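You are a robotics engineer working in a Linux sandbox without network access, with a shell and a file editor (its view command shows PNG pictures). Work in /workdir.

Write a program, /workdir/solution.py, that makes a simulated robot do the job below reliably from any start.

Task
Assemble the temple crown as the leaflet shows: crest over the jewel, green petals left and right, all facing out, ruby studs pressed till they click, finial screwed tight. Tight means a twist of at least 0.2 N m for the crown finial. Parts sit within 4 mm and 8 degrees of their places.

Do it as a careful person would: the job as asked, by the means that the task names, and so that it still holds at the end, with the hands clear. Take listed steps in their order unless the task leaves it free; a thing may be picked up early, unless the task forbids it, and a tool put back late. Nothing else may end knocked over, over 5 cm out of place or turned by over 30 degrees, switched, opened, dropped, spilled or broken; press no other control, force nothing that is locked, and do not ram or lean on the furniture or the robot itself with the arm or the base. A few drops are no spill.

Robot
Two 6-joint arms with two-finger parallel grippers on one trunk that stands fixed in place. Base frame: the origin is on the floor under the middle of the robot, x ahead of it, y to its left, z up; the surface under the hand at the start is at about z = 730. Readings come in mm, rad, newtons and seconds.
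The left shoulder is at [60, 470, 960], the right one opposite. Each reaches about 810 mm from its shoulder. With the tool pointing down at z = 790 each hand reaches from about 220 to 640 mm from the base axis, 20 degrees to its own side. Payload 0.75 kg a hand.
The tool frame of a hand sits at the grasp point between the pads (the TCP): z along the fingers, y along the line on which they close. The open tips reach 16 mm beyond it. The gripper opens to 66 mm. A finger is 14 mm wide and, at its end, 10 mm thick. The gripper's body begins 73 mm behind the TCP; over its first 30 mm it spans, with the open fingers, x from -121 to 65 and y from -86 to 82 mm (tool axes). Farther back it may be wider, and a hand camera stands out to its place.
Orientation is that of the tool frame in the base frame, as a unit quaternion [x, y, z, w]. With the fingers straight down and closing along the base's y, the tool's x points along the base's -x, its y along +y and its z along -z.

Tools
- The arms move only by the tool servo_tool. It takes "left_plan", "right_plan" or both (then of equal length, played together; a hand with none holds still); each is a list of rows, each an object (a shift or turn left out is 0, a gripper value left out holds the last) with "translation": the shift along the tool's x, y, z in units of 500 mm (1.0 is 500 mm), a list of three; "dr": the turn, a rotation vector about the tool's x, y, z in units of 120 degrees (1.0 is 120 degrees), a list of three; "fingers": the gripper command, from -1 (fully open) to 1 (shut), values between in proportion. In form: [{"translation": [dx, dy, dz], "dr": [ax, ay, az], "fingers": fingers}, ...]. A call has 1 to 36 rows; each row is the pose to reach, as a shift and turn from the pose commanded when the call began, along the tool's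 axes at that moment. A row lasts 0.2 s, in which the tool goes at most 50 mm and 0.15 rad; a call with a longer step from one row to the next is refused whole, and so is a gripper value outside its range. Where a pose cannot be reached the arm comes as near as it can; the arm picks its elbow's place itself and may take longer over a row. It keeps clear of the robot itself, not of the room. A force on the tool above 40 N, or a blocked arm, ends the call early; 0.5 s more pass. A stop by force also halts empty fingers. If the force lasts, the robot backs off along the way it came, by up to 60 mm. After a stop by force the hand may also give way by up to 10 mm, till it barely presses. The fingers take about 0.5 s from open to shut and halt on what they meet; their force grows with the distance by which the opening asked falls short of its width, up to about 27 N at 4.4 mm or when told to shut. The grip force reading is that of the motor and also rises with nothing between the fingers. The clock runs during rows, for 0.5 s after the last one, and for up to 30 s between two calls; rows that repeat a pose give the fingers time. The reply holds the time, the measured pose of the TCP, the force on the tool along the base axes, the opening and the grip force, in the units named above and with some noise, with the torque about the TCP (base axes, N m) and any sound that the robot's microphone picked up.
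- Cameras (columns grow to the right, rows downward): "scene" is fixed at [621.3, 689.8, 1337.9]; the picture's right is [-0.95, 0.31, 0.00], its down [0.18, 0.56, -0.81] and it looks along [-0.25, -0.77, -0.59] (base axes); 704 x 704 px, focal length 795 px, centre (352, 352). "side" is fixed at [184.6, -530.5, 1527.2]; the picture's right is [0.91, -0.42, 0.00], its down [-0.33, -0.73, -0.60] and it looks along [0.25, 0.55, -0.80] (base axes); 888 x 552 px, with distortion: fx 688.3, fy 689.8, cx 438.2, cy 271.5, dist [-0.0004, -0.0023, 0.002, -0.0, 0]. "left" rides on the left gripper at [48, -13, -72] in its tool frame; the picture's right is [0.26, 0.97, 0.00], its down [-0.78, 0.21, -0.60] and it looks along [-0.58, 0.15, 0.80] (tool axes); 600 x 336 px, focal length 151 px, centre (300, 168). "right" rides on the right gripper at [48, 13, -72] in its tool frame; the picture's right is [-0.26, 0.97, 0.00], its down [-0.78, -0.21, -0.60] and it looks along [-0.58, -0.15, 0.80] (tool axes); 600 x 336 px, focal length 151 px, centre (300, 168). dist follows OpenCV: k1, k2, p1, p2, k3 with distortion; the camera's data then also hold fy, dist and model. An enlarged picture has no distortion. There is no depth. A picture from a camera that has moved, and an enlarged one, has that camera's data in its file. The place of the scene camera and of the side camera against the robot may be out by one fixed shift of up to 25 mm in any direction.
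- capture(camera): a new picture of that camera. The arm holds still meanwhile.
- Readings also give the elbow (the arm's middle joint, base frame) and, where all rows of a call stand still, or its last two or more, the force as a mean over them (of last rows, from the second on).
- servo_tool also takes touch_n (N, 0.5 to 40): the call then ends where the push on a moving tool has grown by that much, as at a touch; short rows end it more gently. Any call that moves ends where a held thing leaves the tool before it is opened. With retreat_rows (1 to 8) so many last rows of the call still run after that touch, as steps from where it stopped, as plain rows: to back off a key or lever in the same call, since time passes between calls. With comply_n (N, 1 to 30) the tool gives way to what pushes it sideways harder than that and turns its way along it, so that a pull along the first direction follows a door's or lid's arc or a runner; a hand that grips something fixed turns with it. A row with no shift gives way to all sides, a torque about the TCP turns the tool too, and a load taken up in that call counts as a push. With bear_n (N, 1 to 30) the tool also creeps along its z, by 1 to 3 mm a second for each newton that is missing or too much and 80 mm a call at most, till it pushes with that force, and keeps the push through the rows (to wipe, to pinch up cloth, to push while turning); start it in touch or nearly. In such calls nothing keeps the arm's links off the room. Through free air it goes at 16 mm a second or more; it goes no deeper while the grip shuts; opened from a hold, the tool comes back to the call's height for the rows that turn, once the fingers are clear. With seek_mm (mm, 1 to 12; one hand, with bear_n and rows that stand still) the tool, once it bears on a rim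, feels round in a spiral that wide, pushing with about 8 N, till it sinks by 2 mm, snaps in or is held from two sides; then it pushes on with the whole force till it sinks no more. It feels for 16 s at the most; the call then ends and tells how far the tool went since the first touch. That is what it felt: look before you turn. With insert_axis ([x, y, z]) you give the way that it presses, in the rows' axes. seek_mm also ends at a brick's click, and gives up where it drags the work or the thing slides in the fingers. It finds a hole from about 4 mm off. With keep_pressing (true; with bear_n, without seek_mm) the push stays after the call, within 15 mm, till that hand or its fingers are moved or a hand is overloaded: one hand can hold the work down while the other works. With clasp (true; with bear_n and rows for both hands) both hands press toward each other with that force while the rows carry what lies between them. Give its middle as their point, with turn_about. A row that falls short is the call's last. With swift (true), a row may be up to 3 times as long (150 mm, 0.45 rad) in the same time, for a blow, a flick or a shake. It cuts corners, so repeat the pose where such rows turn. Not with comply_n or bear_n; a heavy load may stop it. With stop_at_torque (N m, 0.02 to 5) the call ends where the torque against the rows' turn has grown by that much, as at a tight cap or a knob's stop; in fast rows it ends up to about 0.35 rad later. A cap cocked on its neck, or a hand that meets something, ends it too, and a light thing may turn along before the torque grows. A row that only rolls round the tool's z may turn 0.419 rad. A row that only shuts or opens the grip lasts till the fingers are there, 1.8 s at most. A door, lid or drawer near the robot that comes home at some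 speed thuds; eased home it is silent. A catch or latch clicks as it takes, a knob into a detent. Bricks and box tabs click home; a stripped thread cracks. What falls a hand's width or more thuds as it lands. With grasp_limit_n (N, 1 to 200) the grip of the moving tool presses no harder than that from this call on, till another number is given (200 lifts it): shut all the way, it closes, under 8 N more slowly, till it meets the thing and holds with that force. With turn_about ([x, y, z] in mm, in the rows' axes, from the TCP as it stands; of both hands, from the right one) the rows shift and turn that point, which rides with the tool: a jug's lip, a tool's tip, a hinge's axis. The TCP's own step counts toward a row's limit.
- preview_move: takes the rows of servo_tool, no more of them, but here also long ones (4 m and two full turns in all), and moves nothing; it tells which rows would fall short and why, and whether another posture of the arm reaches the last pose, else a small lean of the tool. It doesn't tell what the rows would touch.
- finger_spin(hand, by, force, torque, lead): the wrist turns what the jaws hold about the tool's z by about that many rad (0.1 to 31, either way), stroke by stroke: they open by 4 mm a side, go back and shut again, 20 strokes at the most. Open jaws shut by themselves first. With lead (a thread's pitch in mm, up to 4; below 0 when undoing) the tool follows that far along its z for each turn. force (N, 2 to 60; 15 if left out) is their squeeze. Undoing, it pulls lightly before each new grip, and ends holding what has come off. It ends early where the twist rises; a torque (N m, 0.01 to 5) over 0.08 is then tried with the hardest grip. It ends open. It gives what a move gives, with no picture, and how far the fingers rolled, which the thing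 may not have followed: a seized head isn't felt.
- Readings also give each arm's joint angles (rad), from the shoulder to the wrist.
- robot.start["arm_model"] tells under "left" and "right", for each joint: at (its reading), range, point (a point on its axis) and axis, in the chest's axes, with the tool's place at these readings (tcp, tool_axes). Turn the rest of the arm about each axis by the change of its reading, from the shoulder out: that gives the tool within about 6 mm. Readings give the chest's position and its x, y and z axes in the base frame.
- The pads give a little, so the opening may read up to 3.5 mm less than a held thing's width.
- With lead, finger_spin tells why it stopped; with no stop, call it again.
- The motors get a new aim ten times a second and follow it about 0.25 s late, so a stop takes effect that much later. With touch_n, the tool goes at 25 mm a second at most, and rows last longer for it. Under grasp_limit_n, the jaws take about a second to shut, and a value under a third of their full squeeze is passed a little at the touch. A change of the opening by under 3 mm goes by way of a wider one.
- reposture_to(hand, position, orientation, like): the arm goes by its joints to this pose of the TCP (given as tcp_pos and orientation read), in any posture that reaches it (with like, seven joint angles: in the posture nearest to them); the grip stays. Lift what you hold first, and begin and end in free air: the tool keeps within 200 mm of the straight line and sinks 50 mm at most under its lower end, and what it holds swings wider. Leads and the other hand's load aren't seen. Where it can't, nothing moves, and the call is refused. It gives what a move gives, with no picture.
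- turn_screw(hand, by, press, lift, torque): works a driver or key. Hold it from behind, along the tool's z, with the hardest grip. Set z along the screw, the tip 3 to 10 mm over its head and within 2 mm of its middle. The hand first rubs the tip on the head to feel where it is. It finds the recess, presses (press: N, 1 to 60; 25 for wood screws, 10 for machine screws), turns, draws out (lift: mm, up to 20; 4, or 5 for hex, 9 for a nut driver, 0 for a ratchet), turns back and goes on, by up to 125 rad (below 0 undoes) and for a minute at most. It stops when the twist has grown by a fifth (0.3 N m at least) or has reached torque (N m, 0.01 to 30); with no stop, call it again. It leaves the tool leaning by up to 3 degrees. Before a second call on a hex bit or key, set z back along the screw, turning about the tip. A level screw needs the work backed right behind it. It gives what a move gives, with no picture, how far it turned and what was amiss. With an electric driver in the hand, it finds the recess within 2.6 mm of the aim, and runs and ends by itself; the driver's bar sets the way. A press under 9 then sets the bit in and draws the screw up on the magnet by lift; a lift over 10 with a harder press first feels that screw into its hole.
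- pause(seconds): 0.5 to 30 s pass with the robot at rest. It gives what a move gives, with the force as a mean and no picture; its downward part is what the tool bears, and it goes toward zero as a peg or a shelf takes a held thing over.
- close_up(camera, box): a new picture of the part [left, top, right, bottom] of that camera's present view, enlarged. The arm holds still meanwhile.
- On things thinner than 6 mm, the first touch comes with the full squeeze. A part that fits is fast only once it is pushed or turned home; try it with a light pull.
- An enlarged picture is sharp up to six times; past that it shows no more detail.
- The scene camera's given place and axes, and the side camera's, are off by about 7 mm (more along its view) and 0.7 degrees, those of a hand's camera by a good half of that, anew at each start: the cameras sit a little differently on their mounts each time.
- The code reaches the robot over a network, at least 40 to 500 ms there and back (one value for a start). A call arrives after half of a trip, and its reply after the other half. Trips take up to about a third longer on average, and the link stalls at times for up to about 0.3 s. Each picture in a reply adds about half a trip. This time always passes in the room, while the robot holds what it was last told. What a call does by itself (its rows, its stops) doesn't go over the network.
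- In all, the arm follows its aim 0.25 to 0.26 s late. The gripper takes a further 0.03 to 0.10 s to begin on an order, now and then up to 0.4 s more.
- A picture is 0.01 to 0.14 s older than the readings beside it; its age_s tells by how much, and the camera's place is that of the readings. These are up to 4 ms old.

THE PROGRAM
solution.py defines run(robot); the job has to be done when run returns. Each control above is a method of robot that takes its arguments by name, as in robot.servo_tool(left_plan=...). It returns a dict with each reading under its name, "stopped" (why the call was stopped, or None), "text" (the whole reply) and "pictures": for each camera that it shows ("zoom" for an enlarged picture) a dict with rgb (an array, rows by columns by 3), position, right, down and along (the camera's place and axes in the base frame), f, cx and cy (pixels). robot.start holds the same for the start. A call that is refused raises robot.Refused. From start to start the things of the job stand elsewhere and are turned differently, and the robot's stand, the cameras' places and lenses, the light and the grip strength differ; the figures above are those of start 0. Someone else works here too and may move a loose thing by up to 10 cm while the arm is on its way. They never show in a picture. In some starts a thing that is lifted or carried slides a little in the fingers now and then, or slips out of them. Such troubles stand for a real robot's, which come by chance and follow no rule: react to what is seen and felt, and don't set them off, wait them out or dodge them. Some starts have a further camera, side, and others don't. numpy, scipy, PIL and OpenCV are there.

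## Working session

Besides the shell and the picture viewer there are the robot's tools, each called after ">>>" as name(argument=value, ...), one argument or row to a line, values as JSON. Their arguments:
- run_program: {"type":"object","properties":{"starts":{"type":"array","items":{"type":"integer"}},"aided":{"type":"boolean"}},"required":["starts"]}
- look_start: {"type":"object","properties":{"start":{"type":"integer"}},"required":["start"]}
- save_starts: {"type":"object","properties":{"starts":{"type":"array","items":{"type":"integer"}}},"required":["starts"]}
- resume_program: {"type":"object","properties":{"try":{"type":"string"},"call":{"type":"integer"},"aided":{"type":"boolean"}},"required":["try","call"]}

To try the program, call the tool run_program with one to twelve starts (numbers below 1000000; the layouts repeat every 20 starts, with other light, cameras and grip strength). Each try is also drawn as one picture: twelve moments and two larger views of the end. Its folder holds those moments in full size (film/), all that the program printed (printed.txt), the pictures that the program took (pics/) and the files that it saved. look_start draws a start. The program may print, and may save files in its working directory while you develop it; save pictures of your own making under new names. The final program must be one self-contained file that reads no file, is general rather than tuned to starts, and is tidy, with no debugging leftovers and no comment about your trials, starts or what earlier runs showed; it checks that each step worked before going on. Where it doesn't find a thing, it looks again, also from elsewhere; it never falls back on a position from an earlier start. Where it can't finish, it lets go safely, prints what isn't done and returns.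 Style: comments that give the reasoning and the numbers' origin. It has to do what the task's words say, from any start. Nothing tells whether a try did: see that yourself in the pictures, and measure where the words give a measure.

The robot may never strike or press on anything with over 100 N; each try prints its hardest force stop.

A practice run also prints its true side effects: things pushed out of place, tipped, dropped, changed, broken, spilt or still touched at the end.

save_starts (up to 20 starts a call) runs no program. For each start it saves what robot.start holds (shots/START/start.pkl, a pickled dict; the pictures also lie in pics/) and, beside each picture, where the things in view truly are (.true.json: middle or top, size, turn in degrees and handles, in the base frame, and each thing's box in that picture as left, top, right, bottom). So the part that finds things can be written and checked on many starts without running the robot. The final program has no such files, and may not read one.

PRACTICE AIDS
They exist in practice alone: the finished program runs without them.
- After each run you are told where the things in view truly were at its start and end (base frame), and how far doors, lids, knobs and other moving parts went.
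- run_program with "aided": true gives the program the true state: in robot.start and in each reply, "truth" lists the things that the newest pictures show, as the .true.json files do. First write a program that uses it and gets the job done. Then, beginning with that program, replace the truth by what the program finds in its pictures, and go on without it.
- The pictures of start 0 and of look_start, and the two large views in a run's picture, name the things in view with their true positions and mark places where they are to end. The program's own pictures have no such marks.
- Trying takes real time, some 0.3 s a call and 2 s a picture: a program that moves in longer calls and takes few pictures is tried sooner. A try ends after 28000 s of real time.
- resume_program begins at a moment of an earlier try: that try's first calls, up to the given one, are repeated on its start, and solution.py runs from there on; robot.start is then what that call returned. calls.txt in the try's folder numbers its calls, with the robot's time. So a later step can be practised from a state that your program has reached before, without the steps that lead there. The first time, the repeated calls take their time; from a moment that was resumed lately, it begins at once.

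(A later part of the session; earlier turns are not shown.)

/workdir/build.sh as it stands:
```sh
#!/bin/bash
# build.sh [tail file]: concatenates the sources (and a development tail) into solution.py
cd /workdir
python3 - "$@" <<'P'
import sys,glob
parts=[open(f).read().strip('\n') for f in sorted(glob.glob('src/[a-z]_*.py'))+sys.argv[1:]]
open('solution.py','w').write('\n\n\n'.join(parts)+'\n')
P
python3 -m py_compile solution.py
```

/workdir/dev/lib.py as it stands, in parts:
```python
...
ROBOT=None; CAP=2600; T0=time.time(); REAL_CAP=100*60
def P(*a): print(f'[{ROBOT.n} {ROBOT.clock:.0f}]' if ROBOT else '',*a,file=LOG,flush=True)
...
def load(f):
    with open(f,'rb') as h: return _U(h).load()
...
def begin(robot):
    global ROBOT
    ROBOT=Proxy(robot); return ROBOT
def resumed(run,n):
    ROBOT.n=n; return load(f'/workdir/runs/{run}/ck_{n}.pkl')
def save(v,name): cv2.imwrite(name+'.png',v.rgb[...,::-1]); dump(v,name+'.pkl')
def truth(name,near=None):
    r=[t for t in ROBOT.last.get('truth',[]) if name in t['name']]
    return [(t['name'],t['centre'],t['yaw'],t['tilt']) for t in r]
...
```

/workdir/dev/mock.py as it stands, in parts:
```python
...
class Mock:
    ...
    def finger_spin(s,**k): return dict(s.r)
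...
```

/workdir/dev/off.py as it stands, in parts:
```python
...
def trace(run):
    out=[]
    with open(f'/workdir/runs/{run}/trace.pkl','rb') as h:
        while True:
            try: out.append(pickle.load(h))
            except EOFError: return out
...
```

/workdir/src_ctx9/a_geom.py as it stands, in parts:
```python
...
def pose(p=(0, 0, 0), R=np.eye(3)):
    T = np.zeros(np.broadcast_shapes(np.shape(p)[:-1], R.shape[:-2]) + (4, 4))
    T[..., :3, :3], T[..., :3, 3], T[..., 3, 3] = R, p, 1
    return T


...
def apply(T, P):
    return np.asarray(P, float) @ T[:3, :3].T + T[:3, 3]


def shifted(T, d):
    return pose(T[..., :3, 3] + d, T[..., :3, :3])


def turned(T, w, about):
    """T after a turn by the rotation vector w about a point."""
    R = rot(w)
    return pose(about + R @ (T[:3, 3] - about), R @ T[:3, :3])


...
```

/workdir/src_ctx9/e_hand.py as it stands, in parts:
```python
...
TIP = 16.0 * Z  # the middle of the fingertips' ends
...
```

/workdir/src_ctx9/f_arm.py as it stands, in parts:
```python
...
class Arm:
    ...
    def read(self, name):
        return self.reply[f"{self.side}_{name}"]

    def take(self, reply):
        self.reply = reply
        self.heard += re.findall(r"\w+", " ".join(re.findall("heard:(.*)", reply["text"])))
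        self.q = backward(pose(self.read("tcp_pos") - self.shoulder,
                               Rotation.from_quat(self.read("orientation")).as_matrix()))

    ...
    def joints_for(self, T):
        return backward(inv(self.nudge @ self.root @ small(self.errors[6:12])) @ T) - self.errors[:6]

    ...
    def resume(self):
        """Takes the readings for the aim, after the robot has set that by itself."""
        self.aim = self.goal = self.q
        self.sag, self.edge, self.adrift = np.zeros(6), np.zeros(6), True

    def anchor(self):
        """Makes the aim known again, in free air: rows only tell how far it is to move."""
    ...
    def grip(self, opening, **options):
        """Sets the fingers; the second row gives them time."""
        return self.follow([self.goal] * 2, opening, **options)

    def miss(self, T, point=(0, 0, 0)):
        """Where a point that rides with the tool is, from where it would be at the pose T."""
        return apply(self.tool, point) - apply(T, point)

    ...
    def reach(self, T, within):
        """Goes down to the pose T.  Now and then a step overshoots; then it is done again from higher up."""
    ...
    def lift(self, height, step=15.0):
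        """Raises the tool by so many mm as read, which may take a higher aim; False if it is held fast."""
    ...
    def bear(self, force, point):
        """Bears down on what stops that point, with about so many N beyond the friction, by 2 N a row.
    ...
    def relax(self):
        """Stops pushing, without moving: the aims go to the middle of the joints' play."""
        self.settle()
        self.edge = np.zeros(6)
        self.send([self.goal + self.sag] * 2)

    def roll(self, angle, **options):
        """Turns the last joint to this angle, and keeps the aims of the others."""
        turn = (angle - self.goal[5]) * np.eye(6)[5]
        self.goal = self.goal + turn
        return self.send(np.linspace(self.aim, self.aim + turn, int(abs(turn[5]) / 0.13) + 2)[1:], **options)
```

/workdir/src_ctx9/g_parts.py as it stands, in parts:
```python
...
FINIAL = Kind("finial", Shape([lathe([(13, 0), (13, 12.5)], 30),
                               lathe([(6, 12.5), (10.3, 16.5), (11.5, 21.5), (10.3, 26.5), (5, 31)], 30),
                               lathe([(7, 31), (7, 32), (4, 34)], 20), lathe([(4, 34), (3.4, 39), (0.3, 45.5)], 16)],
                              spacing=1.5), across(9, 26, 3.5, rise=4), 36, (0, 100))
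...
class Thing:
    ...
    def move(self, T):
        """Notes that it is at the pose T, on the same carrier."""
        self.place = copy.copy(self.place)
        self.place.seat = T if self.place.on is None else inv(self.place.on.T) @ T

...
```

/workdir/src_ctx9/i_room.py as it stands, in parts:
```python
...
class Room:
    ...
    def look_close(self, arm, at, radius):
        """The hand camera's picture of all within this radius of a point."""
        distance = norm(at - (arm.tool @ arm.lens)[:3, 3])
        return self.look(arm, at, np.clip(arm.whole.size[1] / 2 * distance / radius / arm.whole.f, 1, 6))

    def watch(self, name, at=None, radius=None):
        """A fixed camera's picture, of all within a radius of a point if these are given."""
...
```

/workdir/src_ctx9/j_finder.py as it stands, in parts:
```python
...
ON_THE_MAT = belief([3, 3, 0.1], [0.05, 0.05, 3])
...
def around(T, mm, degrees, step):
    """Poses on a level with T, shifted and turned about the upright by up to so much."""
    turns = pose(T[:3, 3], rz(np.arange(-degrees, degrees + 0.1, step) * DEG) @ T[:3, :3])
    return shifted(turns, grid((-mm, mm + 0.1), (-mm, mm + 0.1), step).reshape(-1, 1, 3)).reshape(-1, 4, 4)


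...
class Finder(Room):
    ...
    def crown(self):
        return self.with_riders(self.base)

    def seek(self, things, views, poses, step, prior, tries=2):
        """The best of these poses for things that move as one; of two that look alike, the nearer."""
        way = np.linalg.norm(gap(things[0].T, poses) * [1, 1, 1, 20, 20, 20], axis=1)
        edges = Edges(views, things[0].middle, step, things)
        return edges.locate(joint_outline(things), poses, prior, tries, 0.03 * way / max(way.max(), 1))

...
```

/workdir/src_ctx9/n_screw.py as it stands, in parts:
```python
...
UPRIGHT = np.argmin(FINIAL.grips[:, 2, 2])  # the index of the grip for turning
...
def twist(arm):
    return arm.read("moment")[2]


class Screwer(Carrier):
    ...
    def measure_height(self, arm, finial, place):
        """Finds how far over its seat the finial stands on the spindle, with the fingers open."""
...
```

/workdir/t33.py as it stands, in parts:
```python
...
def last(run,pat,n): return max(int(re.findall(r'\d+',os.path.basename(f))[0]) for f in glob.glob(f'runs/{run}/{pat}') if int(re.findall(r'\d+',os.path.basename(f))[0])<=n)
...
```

```bash
cd /workdir; cat t57.py; cat t51.py
```

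```text
exec(open('/workdir/dev/off.py').read())
from t51 import truth as tru
import glob
def fat(v):
    v.solids=[(o,SHAPES[i],T) for o,i,T in v.solids if i is not None]; return v
SHAPES=[FINGERS[1],FINGERS[-1],HAND_BODY,LINK]+RACK_SHAPES+[k.shape for k in (BASE,RED_PETAL,GREEN_PETAL,CREST,HALO,WIDE_TIER,ROUND_TIER,RING,SMALL_TIER,STUD,FINIAL)]+[SLAB]
def darkest(T,views):
    angles=np.arange(360)*DEG
    P=apply(T,(STUD_CIRCLE+np.arange(-2,2.1,0.5))[:,None,None]*heading(angles)+WIDE_SHOULDER*Z)
    total,count=np.zeros(360),np.zeros(360)
    for view in views:
        shown=view.shows(P[4]+Z)*1.0
        light=np.log(sample(view.rgb,view.project(P)).mean((0,2))+8)
        # hole 13 deg wide
        def mean(offsets): 
            w=sum(np.roll(shown,k) for k in offsets); return sum(np.roll(light*shown,k) for k in offsets)/np.maximum(w,1),w/len(offsets)
        (a,wa),(b,wb),(c,wc)=mean(range(-4,5)),mean(range(7,15)),mean(range(-14,-6))
        w=(wa*wb*wc>0.8)
        total+=w*(np.minimum(b,c)-a); count+=w
    s=total.reshape(6,60).sum(0)/(count.reshape(6,60).sum(0)+1)
    k=s.argmax(); far=np.abs(wrap((np.arange(60)-k)*DEG,60*DEG))>9*DEG
    return wrap((k-30)*DEG,60*DEG),s[k],s[far].max(),count.reshape(6,60).sum(0)[k]
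if __name__=='__main__':
  for s in (22,23,24,26,27,29,31,32,33,36,37):
    run=f'021_start{s}'; TR=tru(run); out=[]
    for f in sorted(glob.glob(f'/workdir/runs/{run}/p*_widetier.pkl')+glob.glob(f'/workdir/runs/{run}/p*_rubystud.pkl')[:3]):
        views,things=load(f); n=int(f.split('/')[-1][1:5]); T=[T for nm,T in things if nm=='wide tier'][0]
        y=[x[2] for m,c,L in TR if m<=n for x in L if 'wide' in x[0]][-1]
        d,a,b,c=darkest(T,[fat(v) for v in views]); yaw=np.arctan2(T[1,0],T[0,0])
        out.append('%s%.0f>%.0f(%.2f/%.2f n%d)'%(f[-12],wrap(yaw-(y+30)*DEG,60*DEG)/DEG,wrap(yaw+d-(y+30)*DEG,60*DEG)/DEG,a,b,c))
    print(s,' '.join(out))
import pickle,re,sys,numpy as np
def truth(run):
    out=[]
    with open(f'/workdir/runs/{run}/truth.pkl','rb') as h:
        while True:
            try: out.append(pickle.load(h))
            except EOFError: return out
if __name__=='__main__':
  for s in sys.argv[1:]:
    run='021_start'+s; T=truth(run)
    seq=[(n,[(c,y) for nm,c,y,t in L if 'crest' in nm],[(c,y) for nm,c,y,t in L if 'wide' in nm]) for n,cl,L in T]
    def at(n,k,after):
        c=[x for x in seq if x[k] and (x[0]>=n if after else x[0]<=n)]
        return (c[0] if after else c[-1])[k][0] if c else None
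    print('==',s)
    for l in open(f'runs/{run}/log.txt'):
        if 'tightened' in l:
            n=int(l[1:].split()[0]); tw=eval(l[l.index('tightened')+10:l.index(']',l.index('tightened'))+1])
            a,b=at(n-len(tw)-8,1,0),at(n,1,1); wa,wb=at(n-len(tw)-8,2,0),at(n,2,1)
            print(n,'turn %.0f'%(len(tw)*.04*57.3),'mean %.2f max %.2f'%(np.mean(tw),max(tw)),'crest',a[1],'->',b and b[1],'wide',wa,'->',wb)
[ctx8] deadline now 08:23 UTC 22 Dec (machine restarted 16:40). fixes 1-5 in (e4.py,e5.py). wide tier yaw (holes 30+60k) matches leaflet
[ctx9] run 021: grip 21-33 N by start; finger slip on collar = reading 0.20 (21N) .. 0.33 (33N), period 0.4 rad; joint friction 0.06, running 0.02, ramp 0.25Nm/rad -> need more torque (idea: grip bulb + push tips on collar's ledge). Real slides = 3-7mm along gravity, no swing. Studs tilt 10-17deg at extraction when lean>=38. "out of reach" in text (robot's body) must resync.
```

```bash
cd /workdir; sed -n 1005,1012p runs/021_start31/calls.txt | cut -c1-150
cat > dev/x11.py <<'E'
def restore(run,ck,n):
    job=resumed(run,ck); ROBOT.n=n; last={}
    with open(f'/workdir/runs/{run}/trace.pkl','rb') as h:
        while True:
            try: t=pickle.load(h)
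            except EOFError: break
            if t['n']<=n: last[t['side']]=t
    r=ROBOT.pause(seconds=0.5)
    for A in job.arms:
        t=last[A.side]; A.take(r); A.aim=t['aims'][-1]; A.goal=t['goal']; A.edge=np.zeros(6); A.sag=A.aim-A.goal; A.opening=float(round(t['w']))
    return job
@guarded
def run(robot):
    robot=begin(robot); J=restore('021_start31',842,1008); A=J.arms[0]; A.opening=36.
    fin=next(t for t in J.things if t.kind is FINIAL); place=J.steps[-2][1]
    fin.place=place.turned(pose(0.8*Z)); fin.lost=False
    P('height',J.measure_height(A,fin,place))
    def st(): 
        t=apply(A.tool,TIP)-fin.T[:3,3]; return f'q6 {A.q[5]:.2f} tip {t} w {A.width} g {A.read("finger_force")} F {A.read("wrist_force")}'
    def rolls(tag,n,step,stop=0.5):
        m=[];z=[]
        for _ in range(n):
            if abs(A.goal[5]+step)>2.95: break
            ok=A.roll(A.goal[5]+step); m.append(twist(A)); z.append(round(A.width,1))
            if not ok or abs(m[-1])>stop: break
        P(tag,st(),'\n      M',' '.join('%d'%round(100*x) for x in m),'\n      w',*z)
    def crest():
        A.take(robot.pause(seconds=1)); m=twist(A); J.watch('scene',fin.middle-60*Z,130); P('   rest M',m,truth('crest'),truth('wide'))
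    def at(z):
        T=min(pose(fin.T[:3,3])@FINIAL.turns@FINIAL.grips[UPRIGHT],key=lambda T:abs(A.joints_for(T)[5]-A.goal[5]))
        T=shifted(T,(z-5.5)*Z); A.lift(max(12-A.miss(T,TIP)[2],0),5); A.reach(T,0.6); A.grip(0); P('at',z,st())
    def free():
        A.roll(A.q[5]); A.relax(); A.grip(36.)
    rolls('free+',3,0.1); rolls('free-',3,-0.1); crest()
    at(14.5)
    for f in (3,10,15,20):
        A.bear(f,TIP); P('bear',f,st(),twist(A)); rolls(f'run {f}',4,0.1)
    save(J.watch('scene',fin.middle,40),'ledge')
    rolls('tighten 20',30,0.08); crest()
    rolls('undo 20',30,-0.08); crest()
    A.bear(10,TIP); rolls('tighten 10',30,0.08); crest()
    A.bear(20,TIP); rolls('undo 20',25,-0.08); crest()
    free(); A.roll(-2.5); at(7.); A.bear(2,TIP)
    for k in range(4):
        ok=A.roll(A.goal[5]+0.7,stop_at_torque=0.22); P('fast',ok,st(),twist(A))
        if not ok: break
    crest(); free()
    if A.adrift: A.lift(25,5); A.anchor()
    A.roll(1.5); at(14.5); A.bear(20,TIP); rolls('undo 20',25,-0.08); crest()
    free(); A.roll(0.); at(6.)
    r=robot.finger_spin(hand='left',by=4.,force=20,torque=0.25,lead=1); A.take(r); A.resume(); A.opening=A.width; P('spin',st()); crest()
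    A.lift(30,5); A.anchor(); A.grip(36.); J.measure_height(A,fin,place); A.roll(1.5); at(14.5); A.bear(20,TIP); rolls('undo 20',25,-0.08); crest(); free(); A.lift(40,5)
E
./build.sh dev/lib.py dev/hooks.py dev/x11.py
```

```text
1005 1822.9 s servo_tool
1006 1824.3 s servo_tool
1007 1824.6 s close_up
1008 1825.0 s close_up
1009 1837.5 s servo_tool
1010 1838.5 s servo_tool
1011 1839.7 s servo_tool
1012 1840.9 s servo_tool
```

>>> resume_program(
  try="021_start31",
  call=1008,
  aided=true,
)

```text
start 31: the program ran to its end; ended at 2225 s after 286 calls; force stops 0; side effects: none; picture: runs/022_start31/film.png
truly, at the start (base frame, mm): red petal middle [292.0, -126.0, 780.0], turned -90.0 degrees; green petal middle [292.0, -196.0, 780.0], turned -90.0 degrees; red petal middle [292.0, -266.0, 780.0], turned -90.0 degrees; red petal middle [362.0, -126.0, 780.0], turned -90.0 degrees; red petal middle [362.0, -196.0, 780.0], turned -90.0 degrees; green petal middle [362.0, -266.0, 780.0], turned -90.0 degrees; gold crest middle [442.0, -136.0, 791.0], turned -90.0 degrees; halo middle [517.0, -251.0, 828.0], turned -90.0 degrees; wide tier middle [305.0, 174.0, 773.0], turned -4.0 degrees; round tier middle [347.0, 345.0, 761.0], turned -9.0 degrees; beaded ring middle [424.0, 389.0, 751.0], turned -78.0 degrees; small tier middle [474.0, 122.0, 758.0], turned 152.0 degrees; ruby stud middle [472.0, 74.0, 760.0], turned -90.0 degrees; ruby stud middle [472.0, 24.0, 760.0], turned -90.0 degrees; ruby stud middle [472.0, -26.0, 760.0], turned -90.0 degrees; ruby stud middle [522.0, 74.0, 760.0], turned -90.0 degrees
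truly, at the end (base frame, mm): red petal middle [389.0, 6.0, 796.0], turned 70.0 degrees; green petal middle [293.0, 2.0, 796.0], turned -65.0 degrees; red petal middle [322.0, -25.0, 796.0], turned -21.0 degrees; red petal middle [358.0, 72.0, 796.0], turned 160.0 degrees; red petal middle [291.0, 41.0, 796.0], turned -110.0 degrees; green petal middle [387.0, 46.0, 796.0], turned 115.0 degrees; gold crest middle [318.0, 71.0, 807.0], turned -155.0 degrees; halo middle [517.0, -251.0, 828.0], turned -90.0 degrees; wide tier middle [339.0, 24.0, 809.0], turned 144.0 degrees; round tier middle [340.0, 24.0, 853.0], turned 35.0 degrees; beaded ring middle [340.0, 24.0, 875.0], turned -71.0 degrees; small tier middle [340.0, 24.0, 895.0], turned 79.0 degrees; ruby stud middle [375.0, 39.0, 825.0], turned 116.0 degrees; ruby stud middle [343.0, 56.0, 822.0], turned -169.0 degrees; ruby stud middle [313.0, 43.0, 822.0], turned -155.0 degrees; ruby stud middle [366.0, 4.0, 822.0], turned 106.0 degrees
```

```bash
cd /workdir; grep -v "fit \|descend\|  grip" runs/022_start31/log.txt | cut -c1-230
```

```text
[1011 1817] height 0.7919449358594193
[1014 1828] free+ q6 -2.21 tip [ 1.1 -1.3  5.5] w 35.7 g 0.1 F [1.7, -3.6, 0.2] 
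      M 7 6 1 
      w 35.7 35.7 35.7
[1017 1831] free- q6 -2.49 tip [ 1.1 -2.   6.3] w 35.7 g 0.1 F [1.4, -4.8, 0.3] 
      M -9 -4 -2 
      w 35.7 35.7 35.7
[1019 1833]    rest M -0.04 [('gold crest', [287.0, 24.0, 807.0], -91.0, 0)] [('wide tier', [339.0, 23.0, 809.0], -152.0, 0)]
[1028 1844] at 14.5 q6 -2.54 tip [ 0.1 -0.3 13.3] w 23.6 g 20.9 F [2.1, -5.3, 1.5]
[1029 1844] bear 3 q6 -2.54 tip [-0.  -0.2 13.3] w 23.6 g 21.1 F [-0.4, 0.7, 5.8] -0.02
[1033 1849] run 3 q6 -2.14 tip [ 0.3 -0.3 13.2] w 23.6 g 20.6 F [2.8, -3.3, 11.2] 
      M 9 7 10 6 
      w 23.6 23.6 23.6 23.6
[1034 1850] bear 10 q6 -2.14 tip [ 0.2 -0.2 13.2] w 23.6 g 20.8 F [-0.7, 1.2, 14.6] -0.05
[1038 1854] run 10 q6 -1.75 tip [ 0.2 -0.2 13.1] w 23.6 g 21.2 F [-0.4, 1.5, 12.8] 
      M 9 3 8 9 
      w 23.6 23.6 23.6 23.6
[1039 1855] bear 15 q6 -1.74 tip [ 0.2 -0.2 13.1] w 23.6 g 20.8 F [-0.3, 1.8, 16.8] 0.1
[1043 1859] run 15 q6 -1.34 tip [ 0.3 -0.2 12.9] w 23.6 g 21.2 F [-1.8, 3.5, 17.9] 
      M 6 7 7 9 
      w 23.6 23.6 23.6 23.6
[1044 1860] bear 20 q6 -1.34 tip [ 0.3 -0.3 12.9] w 23.6 g 20.9 F [0.8, 0.2, 25.6] 0.0
[1048 1864] run 20 q6 -0.95 tip [ 0.4 -0.4 12.4] w 23.7 g 20.7 F [0.0, -1.2, 22.3] 
      M 9 8 10 9 
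      w 23.7 23.7 23.7 23.7
[1079 1896] tighten 20 q6 1.45 tip [ 1.6  1.8 10.2] w 24.1 g 21.0 F [2.5, -1.9, 23.1] 
      M 10 10 11 14 9 11 15 12 14 17 17 18 21 26 29 30 31 28 26 22 24 27 30 24 21 19 24 26 26 18 
      w 23.7 24.3 24.3 24.3 24.3 24.3 24.3 24.3 24.3 24.3 24.3 24.3 24.3 24.3 24.2 24.3 24.3 24.3 24.4 24.3 24.3 24.2 24.2 24.1 24.1 24.7 24.7 24.1 24.1 24.1
[1081 1898]    rest M 0.14 [('gold crest', [287.0, 25.0, 807.0], -91.0, 0)] [('wide tier', [339.0, 23.0, 809.0], -153.0, 0)]
[1111 1929] undo 20 q6 -0.93 tip [-2.2  0.2 10.2] w 24.1 g 21.1 F [-1.4, 2.2, 22.1] 
      M -24 -21 -25 -28 -32 -26 -26 -21 -17 -16 -17 -17 -13 -11 -11 -9 -9 -10 -8 -7 -4 -8 -6 -10 -8 -8 -7 -5 -11 -6 
      w 24.2 24.1 24.1 24.1 24.1 24.1 24.1 24.1 24.1 24.1 24.1 24.1 24.1 24.1 24.1 24.1 24.1 24.1 24.1 24.1 24.1 24.1 24.1 24.1 24.1 24.1 24.1 24.1 24.1 24.1
[1113 1931]    rest M -0.12 [('gold crest', [287.0, 25.0, 807.0], -91.0, 0)] [('wide tier', [339.0, 23.0, 809.0], -152.0, 0)]
[1144 1965] tighten 10 q6 1.45 tip [-0.2 -0.8 10.1] w 24.5 g 21.2 F [-1.0, 1.7, 12.2] 
      M 9 7 5 6 8 8 5 11 10 8 6 9 12 9 10 14 14 14 15 20 18 24 21 26 22 29 29 28 21 17 
      w 24.1 24.1 24.1 24.1 24.1 24.1 24.1 24.1 24.1 24.1 24.1 24.1 24.1 24.1 24.1 24.1 24.1 24.1 24.1 24.1 24.1 24.1 24.0 24.0 24.1 24.1 24.1 24.5 24.5 24.5
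[1146 1966]    rest M 0.12 [('gold crest', [287.0, 25.0, 807.0], -91.0, 0)] [('wide tier', [339.0, 22.0, 809.0], -153.0, 0)]
[1172 1994] undo 20 q6 -0.53 tip [-0.1 -0.3 10.2] w 24.1 g 21.0 F [0.0, -0.6, 24.4] 
      M -29 -26 -22 -21 -17 -18 -15 -12 -10 -8 -10 -10 -9 -6 -8 -7 -6 -10 -9 -8 -6 -9 -11 -9 -9 
      w 24.1 24.1 24.1 24.1 24.1 24.1 24.1 24.1 24.1 24.1 24.1 24.1 24.1 24.1 24.1 24.1 24.1 24.1 24.1 24.1 24.1 24.1 24.1 24.1 24.1
[1174 1996]    rest M -0.1 [('gold crest', [287.0, 25.0, 807.0], -91.0, 0)] [('wide tier', [338.0, 23.0, 809.0], -153.0, 0)]
[1192 2020] at 7.0 q6 -2.54 tip [-0.2  0.1  7.1] w 24.9 g 21.3 F [4.3, -7.6, 2.3]
[1194 2023] fast True q6 -1.84 tip [0.1 0.2 6.8] w 24.9 g 20.7 F [0.9, 0.1, 5.5] 0.09
[1195 2025] fast True q6 -1.15 tip [ 0.1 -0.   6.6] w 24.9 g 21.4 F [1.0, -1.1, 7.4] 0.15
[1196 2027] fast True q6 -0.45 tip [-0.5 -0.1  5.5] w 24.8 g 20.8 F [-0.3, 0.4, 4.4] 0.16
[1197 2029] fast True q6 0.24 tip [-1.3  2.2  3.7] w 24.8 g 20.7 F [-2.0, 3.7, 3.2] 0.23
[1199 2031]    rest M 0.12 [('gold crest', [287.0, 25.0, 807.0], -91.0, 0)] [('wide tier', [338.0, 23.0, 809.0], -153.0, 0)]
[1209 2045] at 14.5 q6 1.48 tip [-0.9 -0.2 15. ] w 22.8 g 21.2 F [6.5, -8.6, 0.4]
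[1235 2074] undo 20 q6 -0.51 tip [-0.6  0.6 13.7] w 23.8 g 20.8 F [2.8, -2.8, 23.3] 
      M -21 -25 -22 -15 -19 -15 -18 -18 -10 -12 -10 -11 -10 -12 -11 -8 -6 -7 -7 -9 -8 -10 -8 -12 -8 
      w 23.2 23.3 23.3 23.3 23.3 23.3 23.3 23.3 23.3 23.3 23.8 23.8 23.8 23.8 23.8 23.8 23.8 23.8 23.8 23.8 23.8 23.8 23.8 23.8 23.8
[1237 2075]    rest M -0.11 [('gold crest', [286.0, 25.0, 807.0], -91.0, 0)] [('wide tier', [338.0, 24.0, 809.0], -152.0, 0)]
[1248 2088] at 6.0 q6 0.08 tip [-0.  -1.1  5.4] w 24.9 g 21.1 F [-4.3, 4.7, 0.3]
[1249 2165]    !! finger_spin the twist at the wrist rose to the torque asked for ['fingers rolled: 3.159', 'strokes: 5', 'stopped: the twist at the wrist rose to the torque asked for']
[1249 2165] spin q6 2.06 tip [ 2.3 -1.   5.8] w 65.7 g 0.2 F [-3.0, 4.1, -1.5]
[1251 2167]    rest M -0.02 [('gold crest', [320.0, 69.0, 807.0], -156.0, 0)] [('wide tier', [340.0, 22.0, 809.0], 143.0, 0)]
[1262 2188] at 14.5 q6 1.48 tip [-0.3  0.1 13.4] w 23.8 g 20.5 F [2.7, -5.0, 0.2]
[1288 2216] undo 20 q6 -0.52 tip [ 0.9  0.7 10.9] w 23.9 g 20.9 F [3.5, -3.7, 22.7] 
      M -20 -25 -17 -20 -31 -34 -26 -22 -20 -21 -18 -17 -15 -12 -13 -12 -12 -9 -9 -6 -9 -12 -7 -10 -6 
      w 24.5 24.4 23.9 23.9 23.9 23.9 23.9 23.9 23.9 23.9 23.9 23.9 23.9 23.9 23.9 23.9 23.9 23.9 23.9 23.9 23.9 23.9 23.9 23.9 23.9
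[1290 2218]    rest M -0.07 [('gold crest', [318.0, 70.0, 807.0], -155.0, 0)] [('wide tier', [339.0, 23.0, 809.0], 143.0, 0)]
```

View /workdir/runs/022_start31/ledge.png

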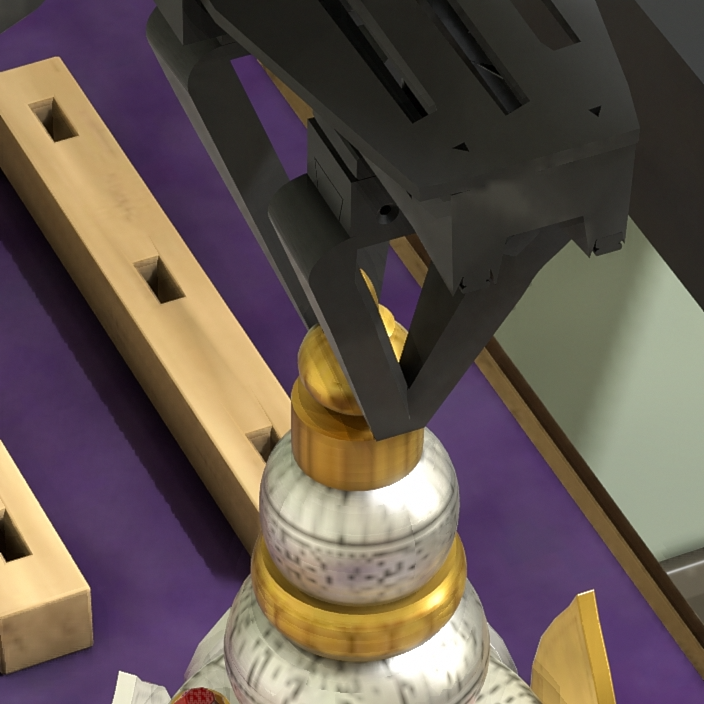

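```bash
cd /workdir; python3 - <<'E'
s=open('dev/x11.py').read()
i=s.index("    rolls('free+'")
s=s[:i]+'''    at(14.)
    A.bear(20,TIP); rolls('run 20',6,0.25); rolls('tighten 20',22,0.06); A.bear(30,TIP); rolls('tighten 30',30,0.05); crest()
    rolls('undo 30',22,-0.08); crest()
    free(); A.roll(-2.5); at(11.); A.bear(12,TIP); rolls('tighten 12',16,0.08); A.bear(25,TIP); rolls('tighten 25',24,0.05); crest()
    for k in range(3):
        ok=A.roll(A.goal[5]+0.5); P('fast',ok,st(),twist(A))
    rolls('undo 25',22,-0.08); crest()
    for tq,z in ((0.22,6.),(0.3,8.)):
        free(); A.roll(0.); at(z)
        r=robot.finger_spin(hand='left',by=2.5,force=60,torque=tq,lead=1); A.take(r); A.resume(); A.opening=A.width; P('spin',tq,st()); crest()
        A.lift(30,5); A.anchor(); A.grip(36.)
        fit=J.seek(J.crown(),[J.look_close(A,fin.middle-90*Z,120),J.watch('scene',fin.middle-90*Z,130)],around(J.base.T,6,40,2.0),2.0,lambda T: ON_THE_MAT,1); J.base.move(fit.T)
        J.measure_height(A,fin,place); A.roll(1.5); at(13.); A.bear(25,TIP); rolls('undo 25',25,-0.08); crest()
    free(); A.lift(40,5)
'''
open('dev/x12.py','w').write(s)
E
./build.sh dev/lib.py dev/hooks.py dev/x12.py
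```

```text
(no output)
```

>>> resume_program(
  try="021_start31",
  call=1008,
  aided=true,
)

```text
start 31: the program ran to its end; ended at 2213 s after 310 calls; force stops 1, the hardest at 40 N; side effects: none; picture: runs/023_start31/film.png
truly, at the start (base frame, mm): red petal middle [292.0, -126.0, 780.0], turned -90.0 degrees; green petal middle [292.0, -196.0, 780.0], turned -90.0 degrees; red petal middle [292.0, -266.0, 780.0], turned -90.0 degrees; red petal middle [362.0, -126.0, 780.0], turned -90.0 degrees; red petal middle [362.0, -196.0, 780.0], turned -90.0 degrees; green petal middle [362.0, -266.0, 780.0], turned -90.0 degrees; gold crest middle [442.0, -136.0, 791.0], turned -90.0 degrees; halo middle [517.0, -251.0, 828.0], turned -90.0 degrees; wide tier middle [305.0, 174.0, 773.0], turned -4.0 degrees; round tier middle [347.0, 345.0, 761.0], turned -9.0 degrees; beaded ring middle [424.0, 389.0, 751.0], turned -78.0 degrees; small tier middle [474.0, 122.0, 758.0], turned 152.0 degrees; ruby stud middle [472.0, 74.0, 760.0], turned -90.0 degrees; ruby stud middle [472.0, 24.0, 760.0], turned -90.0 degrees; ruby stud middle [472.0, -26.0, 760.0], turned -90.0 degrees; ruby stud middle [522.0, 74.0, 760.0], turned -90.0 degrees
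truly, at the end (base frame, mm): red petal middle [304.0, 0.0, 796.0], turned -53.0 degrees; green petal middle [352.0, 82.0, 796.0], turned 172.0 degrees; red petal middle [314.0, 72.0, 796.0], turned -143.0 degrees; red petal middle [376.0, -11.0, 796.0], turned 37.0 degrees; red petal middle [386.0, 62.0, 796.0], turned 126.0 degrees; green petal middle [338.0, -21.0, 796.0], turned -8.0 degrees; gold crest middle [396.0, 24.0, 807.0], turned 82.0 degrees; halo middle [517.0, -251.0, 828.0], turned -90.0 degrees; wide tier middle [345.0, 31.0, 809.0], turned 21.0 degrees; round tier middle [345.0, 31.0, 853.0], turned -88.0 degrees; beaded ring middle [345.0, 31.0, 875.0], turned 166.0 degrees; small tier middle [345.0, 31.0, 895.0], turned -45.0 degrees; ruby stud middle [370.0, 10.0, 822.0], turned 68.0 degrees; ruby stud middle [376.0, 43.0, 822.0], turned 82.0 degrees; ruby stud middle [314.0, 20.0, 822.0], turned -17.0 degrees; ruby stud middle [320.0, 52.0, 824.0], turned -161.0 degrees
```

```bash
cd /workdir; grep -v "fit \|descend\|  grip" runs/023_start31/log.txt | cut -c1-230
```

```text
[1011 1817] height 0.7113647293448935
[1028 1844] at 14.0 q6 -2.54 tip [ 0.1 -0.2 12.9] w 23.7 g 20.8 F [4.8, -7.6, 2.0]
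[1035 1854] run 20 q6 -1.05 tip [ 0.3  0.  10.5] w 24.3 g 21.3 F [3.2, -5.6, 25.9] 
      M 8 8 6 10 9 11 
      w 23.7 24.3 24.3 24.3 24.3 24.3
[1057 1876] tighten 20 q6 0.27 tip [-0.6  0.9 10.1] w 24.2 g 21.0 F [1.6, -2.5, 25.6] 
      M 10 10 11 10 10 12 9 9 14 11 15 13 14 12 21 18 17 23 20 27 28 33 
      w 24.3 24.3 24.3 24.3 24.3 24.3 24.3 24.3 24.3 24.3 24.3 24.3 24.3 24.3 24.3 24.3 24.3 24.3 24.3 24.2 24.2 24.2
[1058 1878]    !! servo_tool stopped in row 3 (left hand): the force on the tool passed its limit at 40 N (the readings are from after the stop); the commanded pose is now the measured one ['stopped in row 3 (left hand): the force
[1088 1910] tighten 30 q6 1.77 tip [ 0.6  2.1 10.6] w 24.5 g 21.1 F [-1.7, 3.2, -0.3] 
      M 25 28 24 22 23 25 23 13 24 16 20 20 23 29 29 27 22 20 22 18 23 29 25 32 24 29 28 24 14 16 
      w 24.3 24.3 24.3 24.3 24.2 24.5 24.5 24.4 24.3 23.9 24.4 24.3 24.4 24.4 24.3 24.3 24.3 23.9 23.9 24.0 24.0 23.9 24.0 24.0 24.0 24.0 24.0 24.5 24.5 24.5
[1090 1911]    rest M 0.09 [('gold crest', [289.0, 43.0, 807.0], -110.0, 0)] [('wide tier', [338.0, 24.0, 809.0], -172.0, 0)]
[1112 1935] undo 30 q6 0.02 tip [-0.8  0.9 10.6] w 24.2 g 21.4 F [1.7, -2.0, 3.5] 
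      M -22 -16 -20 -25 -27 -28 -26 -20 -20 -13 -13 -12 -15 -6 -11 -7 -11 -6 -8 -5 -12 -9 
      w 24.2 24.1 24.2 24.2 24.2 24.2 24.2 24.2 24.2 24.2 24.2 24.2 24.2 24.2 24.2 24.2 24.2 24.2 24.2 24.2 24.2 24.2
[1114 1937]    rest M -0.07 [('gold crest', [289.0, 42.0, 807.0], -110.0, 0)] [('wide tier', [338.0, 24.0, 809.0], -171.0, 0)]
[1129 1958] at 11.0 q6 -2.54 tip [-0.6  0.3 11.5] w 24.1 g 21.1 F [-0.8, 0.6, 0.2]
[1146 1977] tighten 12 q6 -1.27 tip [-1.7  1.  10.2] w 24.3 g 21.0 F [-2.7, 4.1, 16.0] 
      M 8 3 10 11 8 11 11 12 11 16 18 17 18 19 28 30 
      w 24.1 24.1 24.1 24.1 24.1 24.2 24.2 24.2 24.2 24.2 24.2 24.2 24.2 24.2 24.2 24.3
[1171 2003] tighten 25 q6 -0.07 tip [-1.5  2.3  9.9] w 24.3 g 20.8 F [-0.8, 1.9, 30.1] 
      M 30 29 23 21 24 28 30 35 36 34 33 33 32 28 28 30 31 36 34 35 29 29 22 21 
      w 24.3 24.3 24.3 24.3 24.4 24.4 24.3 24.3 24.3 24.4 24.4 24.4 24.5 24.4 24.4 24.4 24.4 23.9 23.9 24.3 24.3 24.3 24.3 24.3
[1173 2005]    rest M 0.13 [('gold crest', [290.0, 42.0, 807.0], -111.0, 0)] [('wide tier', [339.0, 24.0, 809.0], -172.0, 0)]
[1174 2007] fast True q6 0.43 tip [-0.2  1.3 10. ] w 24.4 g 20.8 F [-0.6, 1.2, 28.1] 0.25
[1175 2009] fast True q6 0.93 tip [-0.6 -0.1 10.2] w 24.4 g 21.2 F [-0.2, -0.6, 26.4] 0.29
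[1176 2011] fast True q6 1.42 tip [ 1.   2.2 -2.1] w 25.0 g 21.3 F [1.5, -1.5, 19.3] 0.31
[1198 2033] undo 25 q6 -0.30 tip [-8.5  6.8 -2.6] w 23.9 g 20.6 F [-5.1, 6.8, 26.1] 
      M -24 -24 -32 -34 -25 -28 -23 -24 -26 -24 -23 -24 -31 -35 -30 -38 -40 -35 -33 -27 -25 -29 
      w 24.9 24.9 24.9 25.0 25.5 25.5 25.5 24.8 25.1 25.1 25.1 25.1 25.0 25.0 25.3 25.3 25.4 25.4 25.4 25.0 24.5 23.9
[1200 2035]    rest M -0.17 [('gold crest', [290.0, 41.0, 807.0], -110.0, 0)] [('wide tier', [338.0, 23.0, 809.0], -171.0, 0)]
[1219 2057] at 6.0 q6 0.09 tip [-0.7  0.4  5.7] w 24.6 g 21.2 F [-0.3, -2.4, 0.7]
[1220 2067]    !! finger_spin None ['fingers rolled: 2.496', 'strokes: 2']
[1220 2067] spin 0.22 q6 2.59 tip [5.1 1.6 6.4] w 39.1 g 0.1 F [-3.3, 4.7, -2.3]
[1222 2069]    rest M 0.08 [('gold crest', [349.0, 77.0, 807.0], 172.0, 0)] [('wide tier', [341.0, 26.0, 809.0], 111.0, 0)]
[1234 2095] at 13.0 q6 1.48 tip [-0.8 -0.  12.6] w 24.1 g 21.2 F [4.7, -8.2, 0.0]
[1260 2125] undo 25 q6 -0.51 tip [-2.4  1.2 10.6] w 24.0 g 21.0 F [-2.4, 4.5, 22.5] 
      M -24 -24 -30 -24 -28 -18 -26 -31 -29 -26 -22 -29 -32 -32 -31 -26 -20 -21 -15 -15 -12 -11 -4 -8 -11 
      w 24.2 24.0 24.0 24.2 24.2 24.1 24.1 24.4 24.4 24.4 24.4 24.4 24.0 24.0 24.0 24.0 24.0 24.0 24.0 24.0 24.0 24.0 24.0 24.0 24.0
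[1262 2127]    rest M -0.04 [('gold crest', [347.0, 78.0, 807.0], 173.0, 0)] [('wide tier', [340.0, 27.0, 809.0], 111.0, 0)]
[1271 2138] at 8.0 q6 -0.09 tip [-0.2 -0.2  7.7] w 24.6 g 20.7 F [2.0, -3.6, 0.3]
[1272 2148]    !! finger_spin None ['fingers rolled: 2.496', 'strokes: 2']
[1272 2148] spin 0.3 q6 2.41 tip [2.9 3.9 8.9] w 38.8 g 0.0 F [-1.4, 0.9, -1.9]
[1274 2149]    rest M 0.05 [('gold crest', [397.0, 23.0, 807.0], 82.0, 0)] [('wide tier', [345.0, 31.0, 809.0], 20.0, 0)]
[1285 2174] at 13.0 q6 1.49 tip [ 0.9  0.5 11. ] w 23.9 g 21.2 F [5.6, -7.9, -0.1]
[1311 2203] undo 25 q6 -0.50 tip [-0.8  0.1 10.6] w 23.9 g 21.2 F [-1.6, 3.7, 28.5] 
      M -19 -22 -20 -13 -14 -12 -12 -14 -11 -12 -4 -8 -7 -11 -14 -12 -9 -10 -10 -14 -9 -9 -10 -12 -10 
      w 24.0 24.0 24.0 24.0 23.9 23.9 23.9 23.9 23.9 23.9 23.9 23.9 23.9 23.9 23.9 23.9 23.9 23.9 23.9 23.9 23.9 23.9 23.9 23.9 23.9
[1313 2204]    rest M -0.09 [('gold crest', [396.0, 24.0, 807.0], 82.0, 0)] [('wide tier', [345.0, 31.0, 809.0], 21.0, 0)]
```

```bash
cd /workdir
cat summ.py | head -30; for s in 22 23 24 26 27 29 31 32 33 36 37 38; do echo "== $s"; grep -h "PRINT\|CRASH" runs/021_start$s/log.txt | cut -c1-130 | head -8; done; grep -h "out of reach" runs/021_start*/log.txt | cut -c1-420 | head -3
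```

```text
import sys,re
for r in sys.argv[1:]:
    print('---',r); cur=None
    for l in open(f'/workdir/runs/{r}/log.txt'):
        if '==' in l:
            if cur: print(cur)
            cur=re.sub(r'\s+',' ',l.strip().replace('== ','')); 
        elif cur:
            if 'nudge' in l: cur+=' N'
            elif 'sink to' in l and 'to -1' not in l: cur+=' +' if 'True' in l else ' -'
            elif '!!' in l: cur+=' CLICK' if 'click' in l else ' STOP' if 'stopped' in l else ' !'+l[l.index('['   ,5):][:60].strip()
            elif 'press' in l: cur+=' p'
            elif 'fit' in l and float(l.split(' v ')[1].split()[1])<0.45: cur+=' lowfit('+l.split('fit')[1].split()[0]+')'
            elif 'Trouble' in l or 'Error' in l: cur+=' '+l.strip()[:90]
    print(cur)
== 22
[592 967] PRINT Trouble with the ruby stud: the right hand doesn't get to its grip.
[738 1181] PRINT Trouble with the ruby stud: the ruby stud hasn't stayed in its place.
[786 1353] PRINT Trouble with the ruby stud: the ruby stud is nowhere to be seen.
[1056 1884] PRINT Trouble with the finial: the finial isn't where it should be.
[1302 2292] PRINT Trouble with the finial: the finial doesn't go down to its seat.
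[1312 2314] PRINT Not finished: row 10 steps farther than a row can; nothing moved.  Still to be put on: finial, halo.
[1312 2314] CRASH Traceback (most recent call last):
== 23
[1145 1944] PRINT The crown is assembled.
== 24
[480 812] PRINT Trouble with the ruby stud: the ruby stud sits askew in the fingers.
[740 1186] PRINT Trouble with the ruby stud: the ruby stud sits askew in the fingers.
[943 1475] PRINT Trouble with the finial: the finial isn't where it should be.
[1248 2070] PRINT The crown is assembled.
== 26
[1311 2075] PRINT Trouble with the finial: the finial doesn't come tight on its seat.
[1689 2602] CRASH Traceback (most recent call last):
== 27
[1108 1841] PRINT The crown is assembled.
== 29
[765 1252] PRINT Trouble with the beaded ring: the beaded ring isn't where it should be.
[1224 2039] PRINT The crown is assembled.
== 31
[1288 2258] PRINT The crown is assembled.
== 32
[1277 2280] PRINT Trouble with the finial: the finial doesn't come tight on its seat.
[1411 2505] PRINT The crown is assembled.
== 33
[728 1105] PRINT Trouble with the round tier: the left arm was stopped on its way.
[728 1105] PRINT Trouble with the round tier: the round tier has slipped out of the fingers.
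[1281 1942] PRINT Trouble with the finial: the finial doesn't come tight on its seat.
[1685 2414] PRINT Trouble with the finial: the finial doesn't come tight on its seat.
[1844 2601] CRASH Traceback (most recent call last):
== 36
[447 821] PRINT Trouble with the wide tier: the wide tier has slipped out of the fingers.
[1205 2236] PRINT Trouble with the finial: the finial doesn't turn with the fingers.
[1219 2251] PRINT Trouble with the finial: the finial has come off the spindle.
[1329 2476] PRINT The crown is assembled.
[1329 2476] PRINT Trouble in leaving: there is no free way for the left arm.
== 37
[639 1021] PRINT Trouble with the ruby stud: something is in the way of the left hand.
[648 1035] PRINT Trouble with the ruby stud: the ruby stud sits askew in the fingers.
[717 1124] PRINT Trouble with the round tier: the round tier has slipped out of the fingers.
[792 1225] PRINT Trouble with the beaded ring: the beaded ring isn't where it should be.
[1327 2072] PRINT Trouble with the finial: the finial doesn't come tight on its seat.
[1667 2504] PRINT Trouble with the finial: the right hand doesn't get to its grip.
[1734 2607] CRASH Traceback (most recent call last):
== 38
[228 426] PRINT Trouble with the red petal: the red petal sits askew in the fingers.
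[333 528] PRINT Trouble with the red petal: the red petal doesn't go in.
[454 640] PRINT Trouble with the red petal: the red petal doesn't go in.
[563 741] PRINT Trouble with the red petal: the red petal doesn't go in.
[673 843] PRINT Trouble with the red petal: the red petal doesn't go in.
[786 956] PRINT Trouble with the red petal: the red petal doesn't go in.
[786 956] PRINT Not finished: the red petal isn't on after 6 attempts.  Still to be put on: red petal, red petal, green petal, gre
[898 1067] PRINT Trouble in leaving: the red petal doesn't go in.
[1092 1968]    !! servo_tool None ["right hand out of reach, approached as far as the arm can: row 1 (row 1: the arm would meet the robot's body; short by 5.0 mm and 0.0 rad)"]
[1093 1969]    !! servo_tool None ["right hand out of reach, approached as far as the arm can: row 1 (row 1: the arm would meet the robot's body; short by 4.0 mm and 0.0 rad)"]
[1094 1970]    !! servo_tool None ["right hand out of reach, approached as far as the arm can: row 1 (row 1: the arm would meet the robot's body; short by 4.0 mm and 0.0 rad)"]
```

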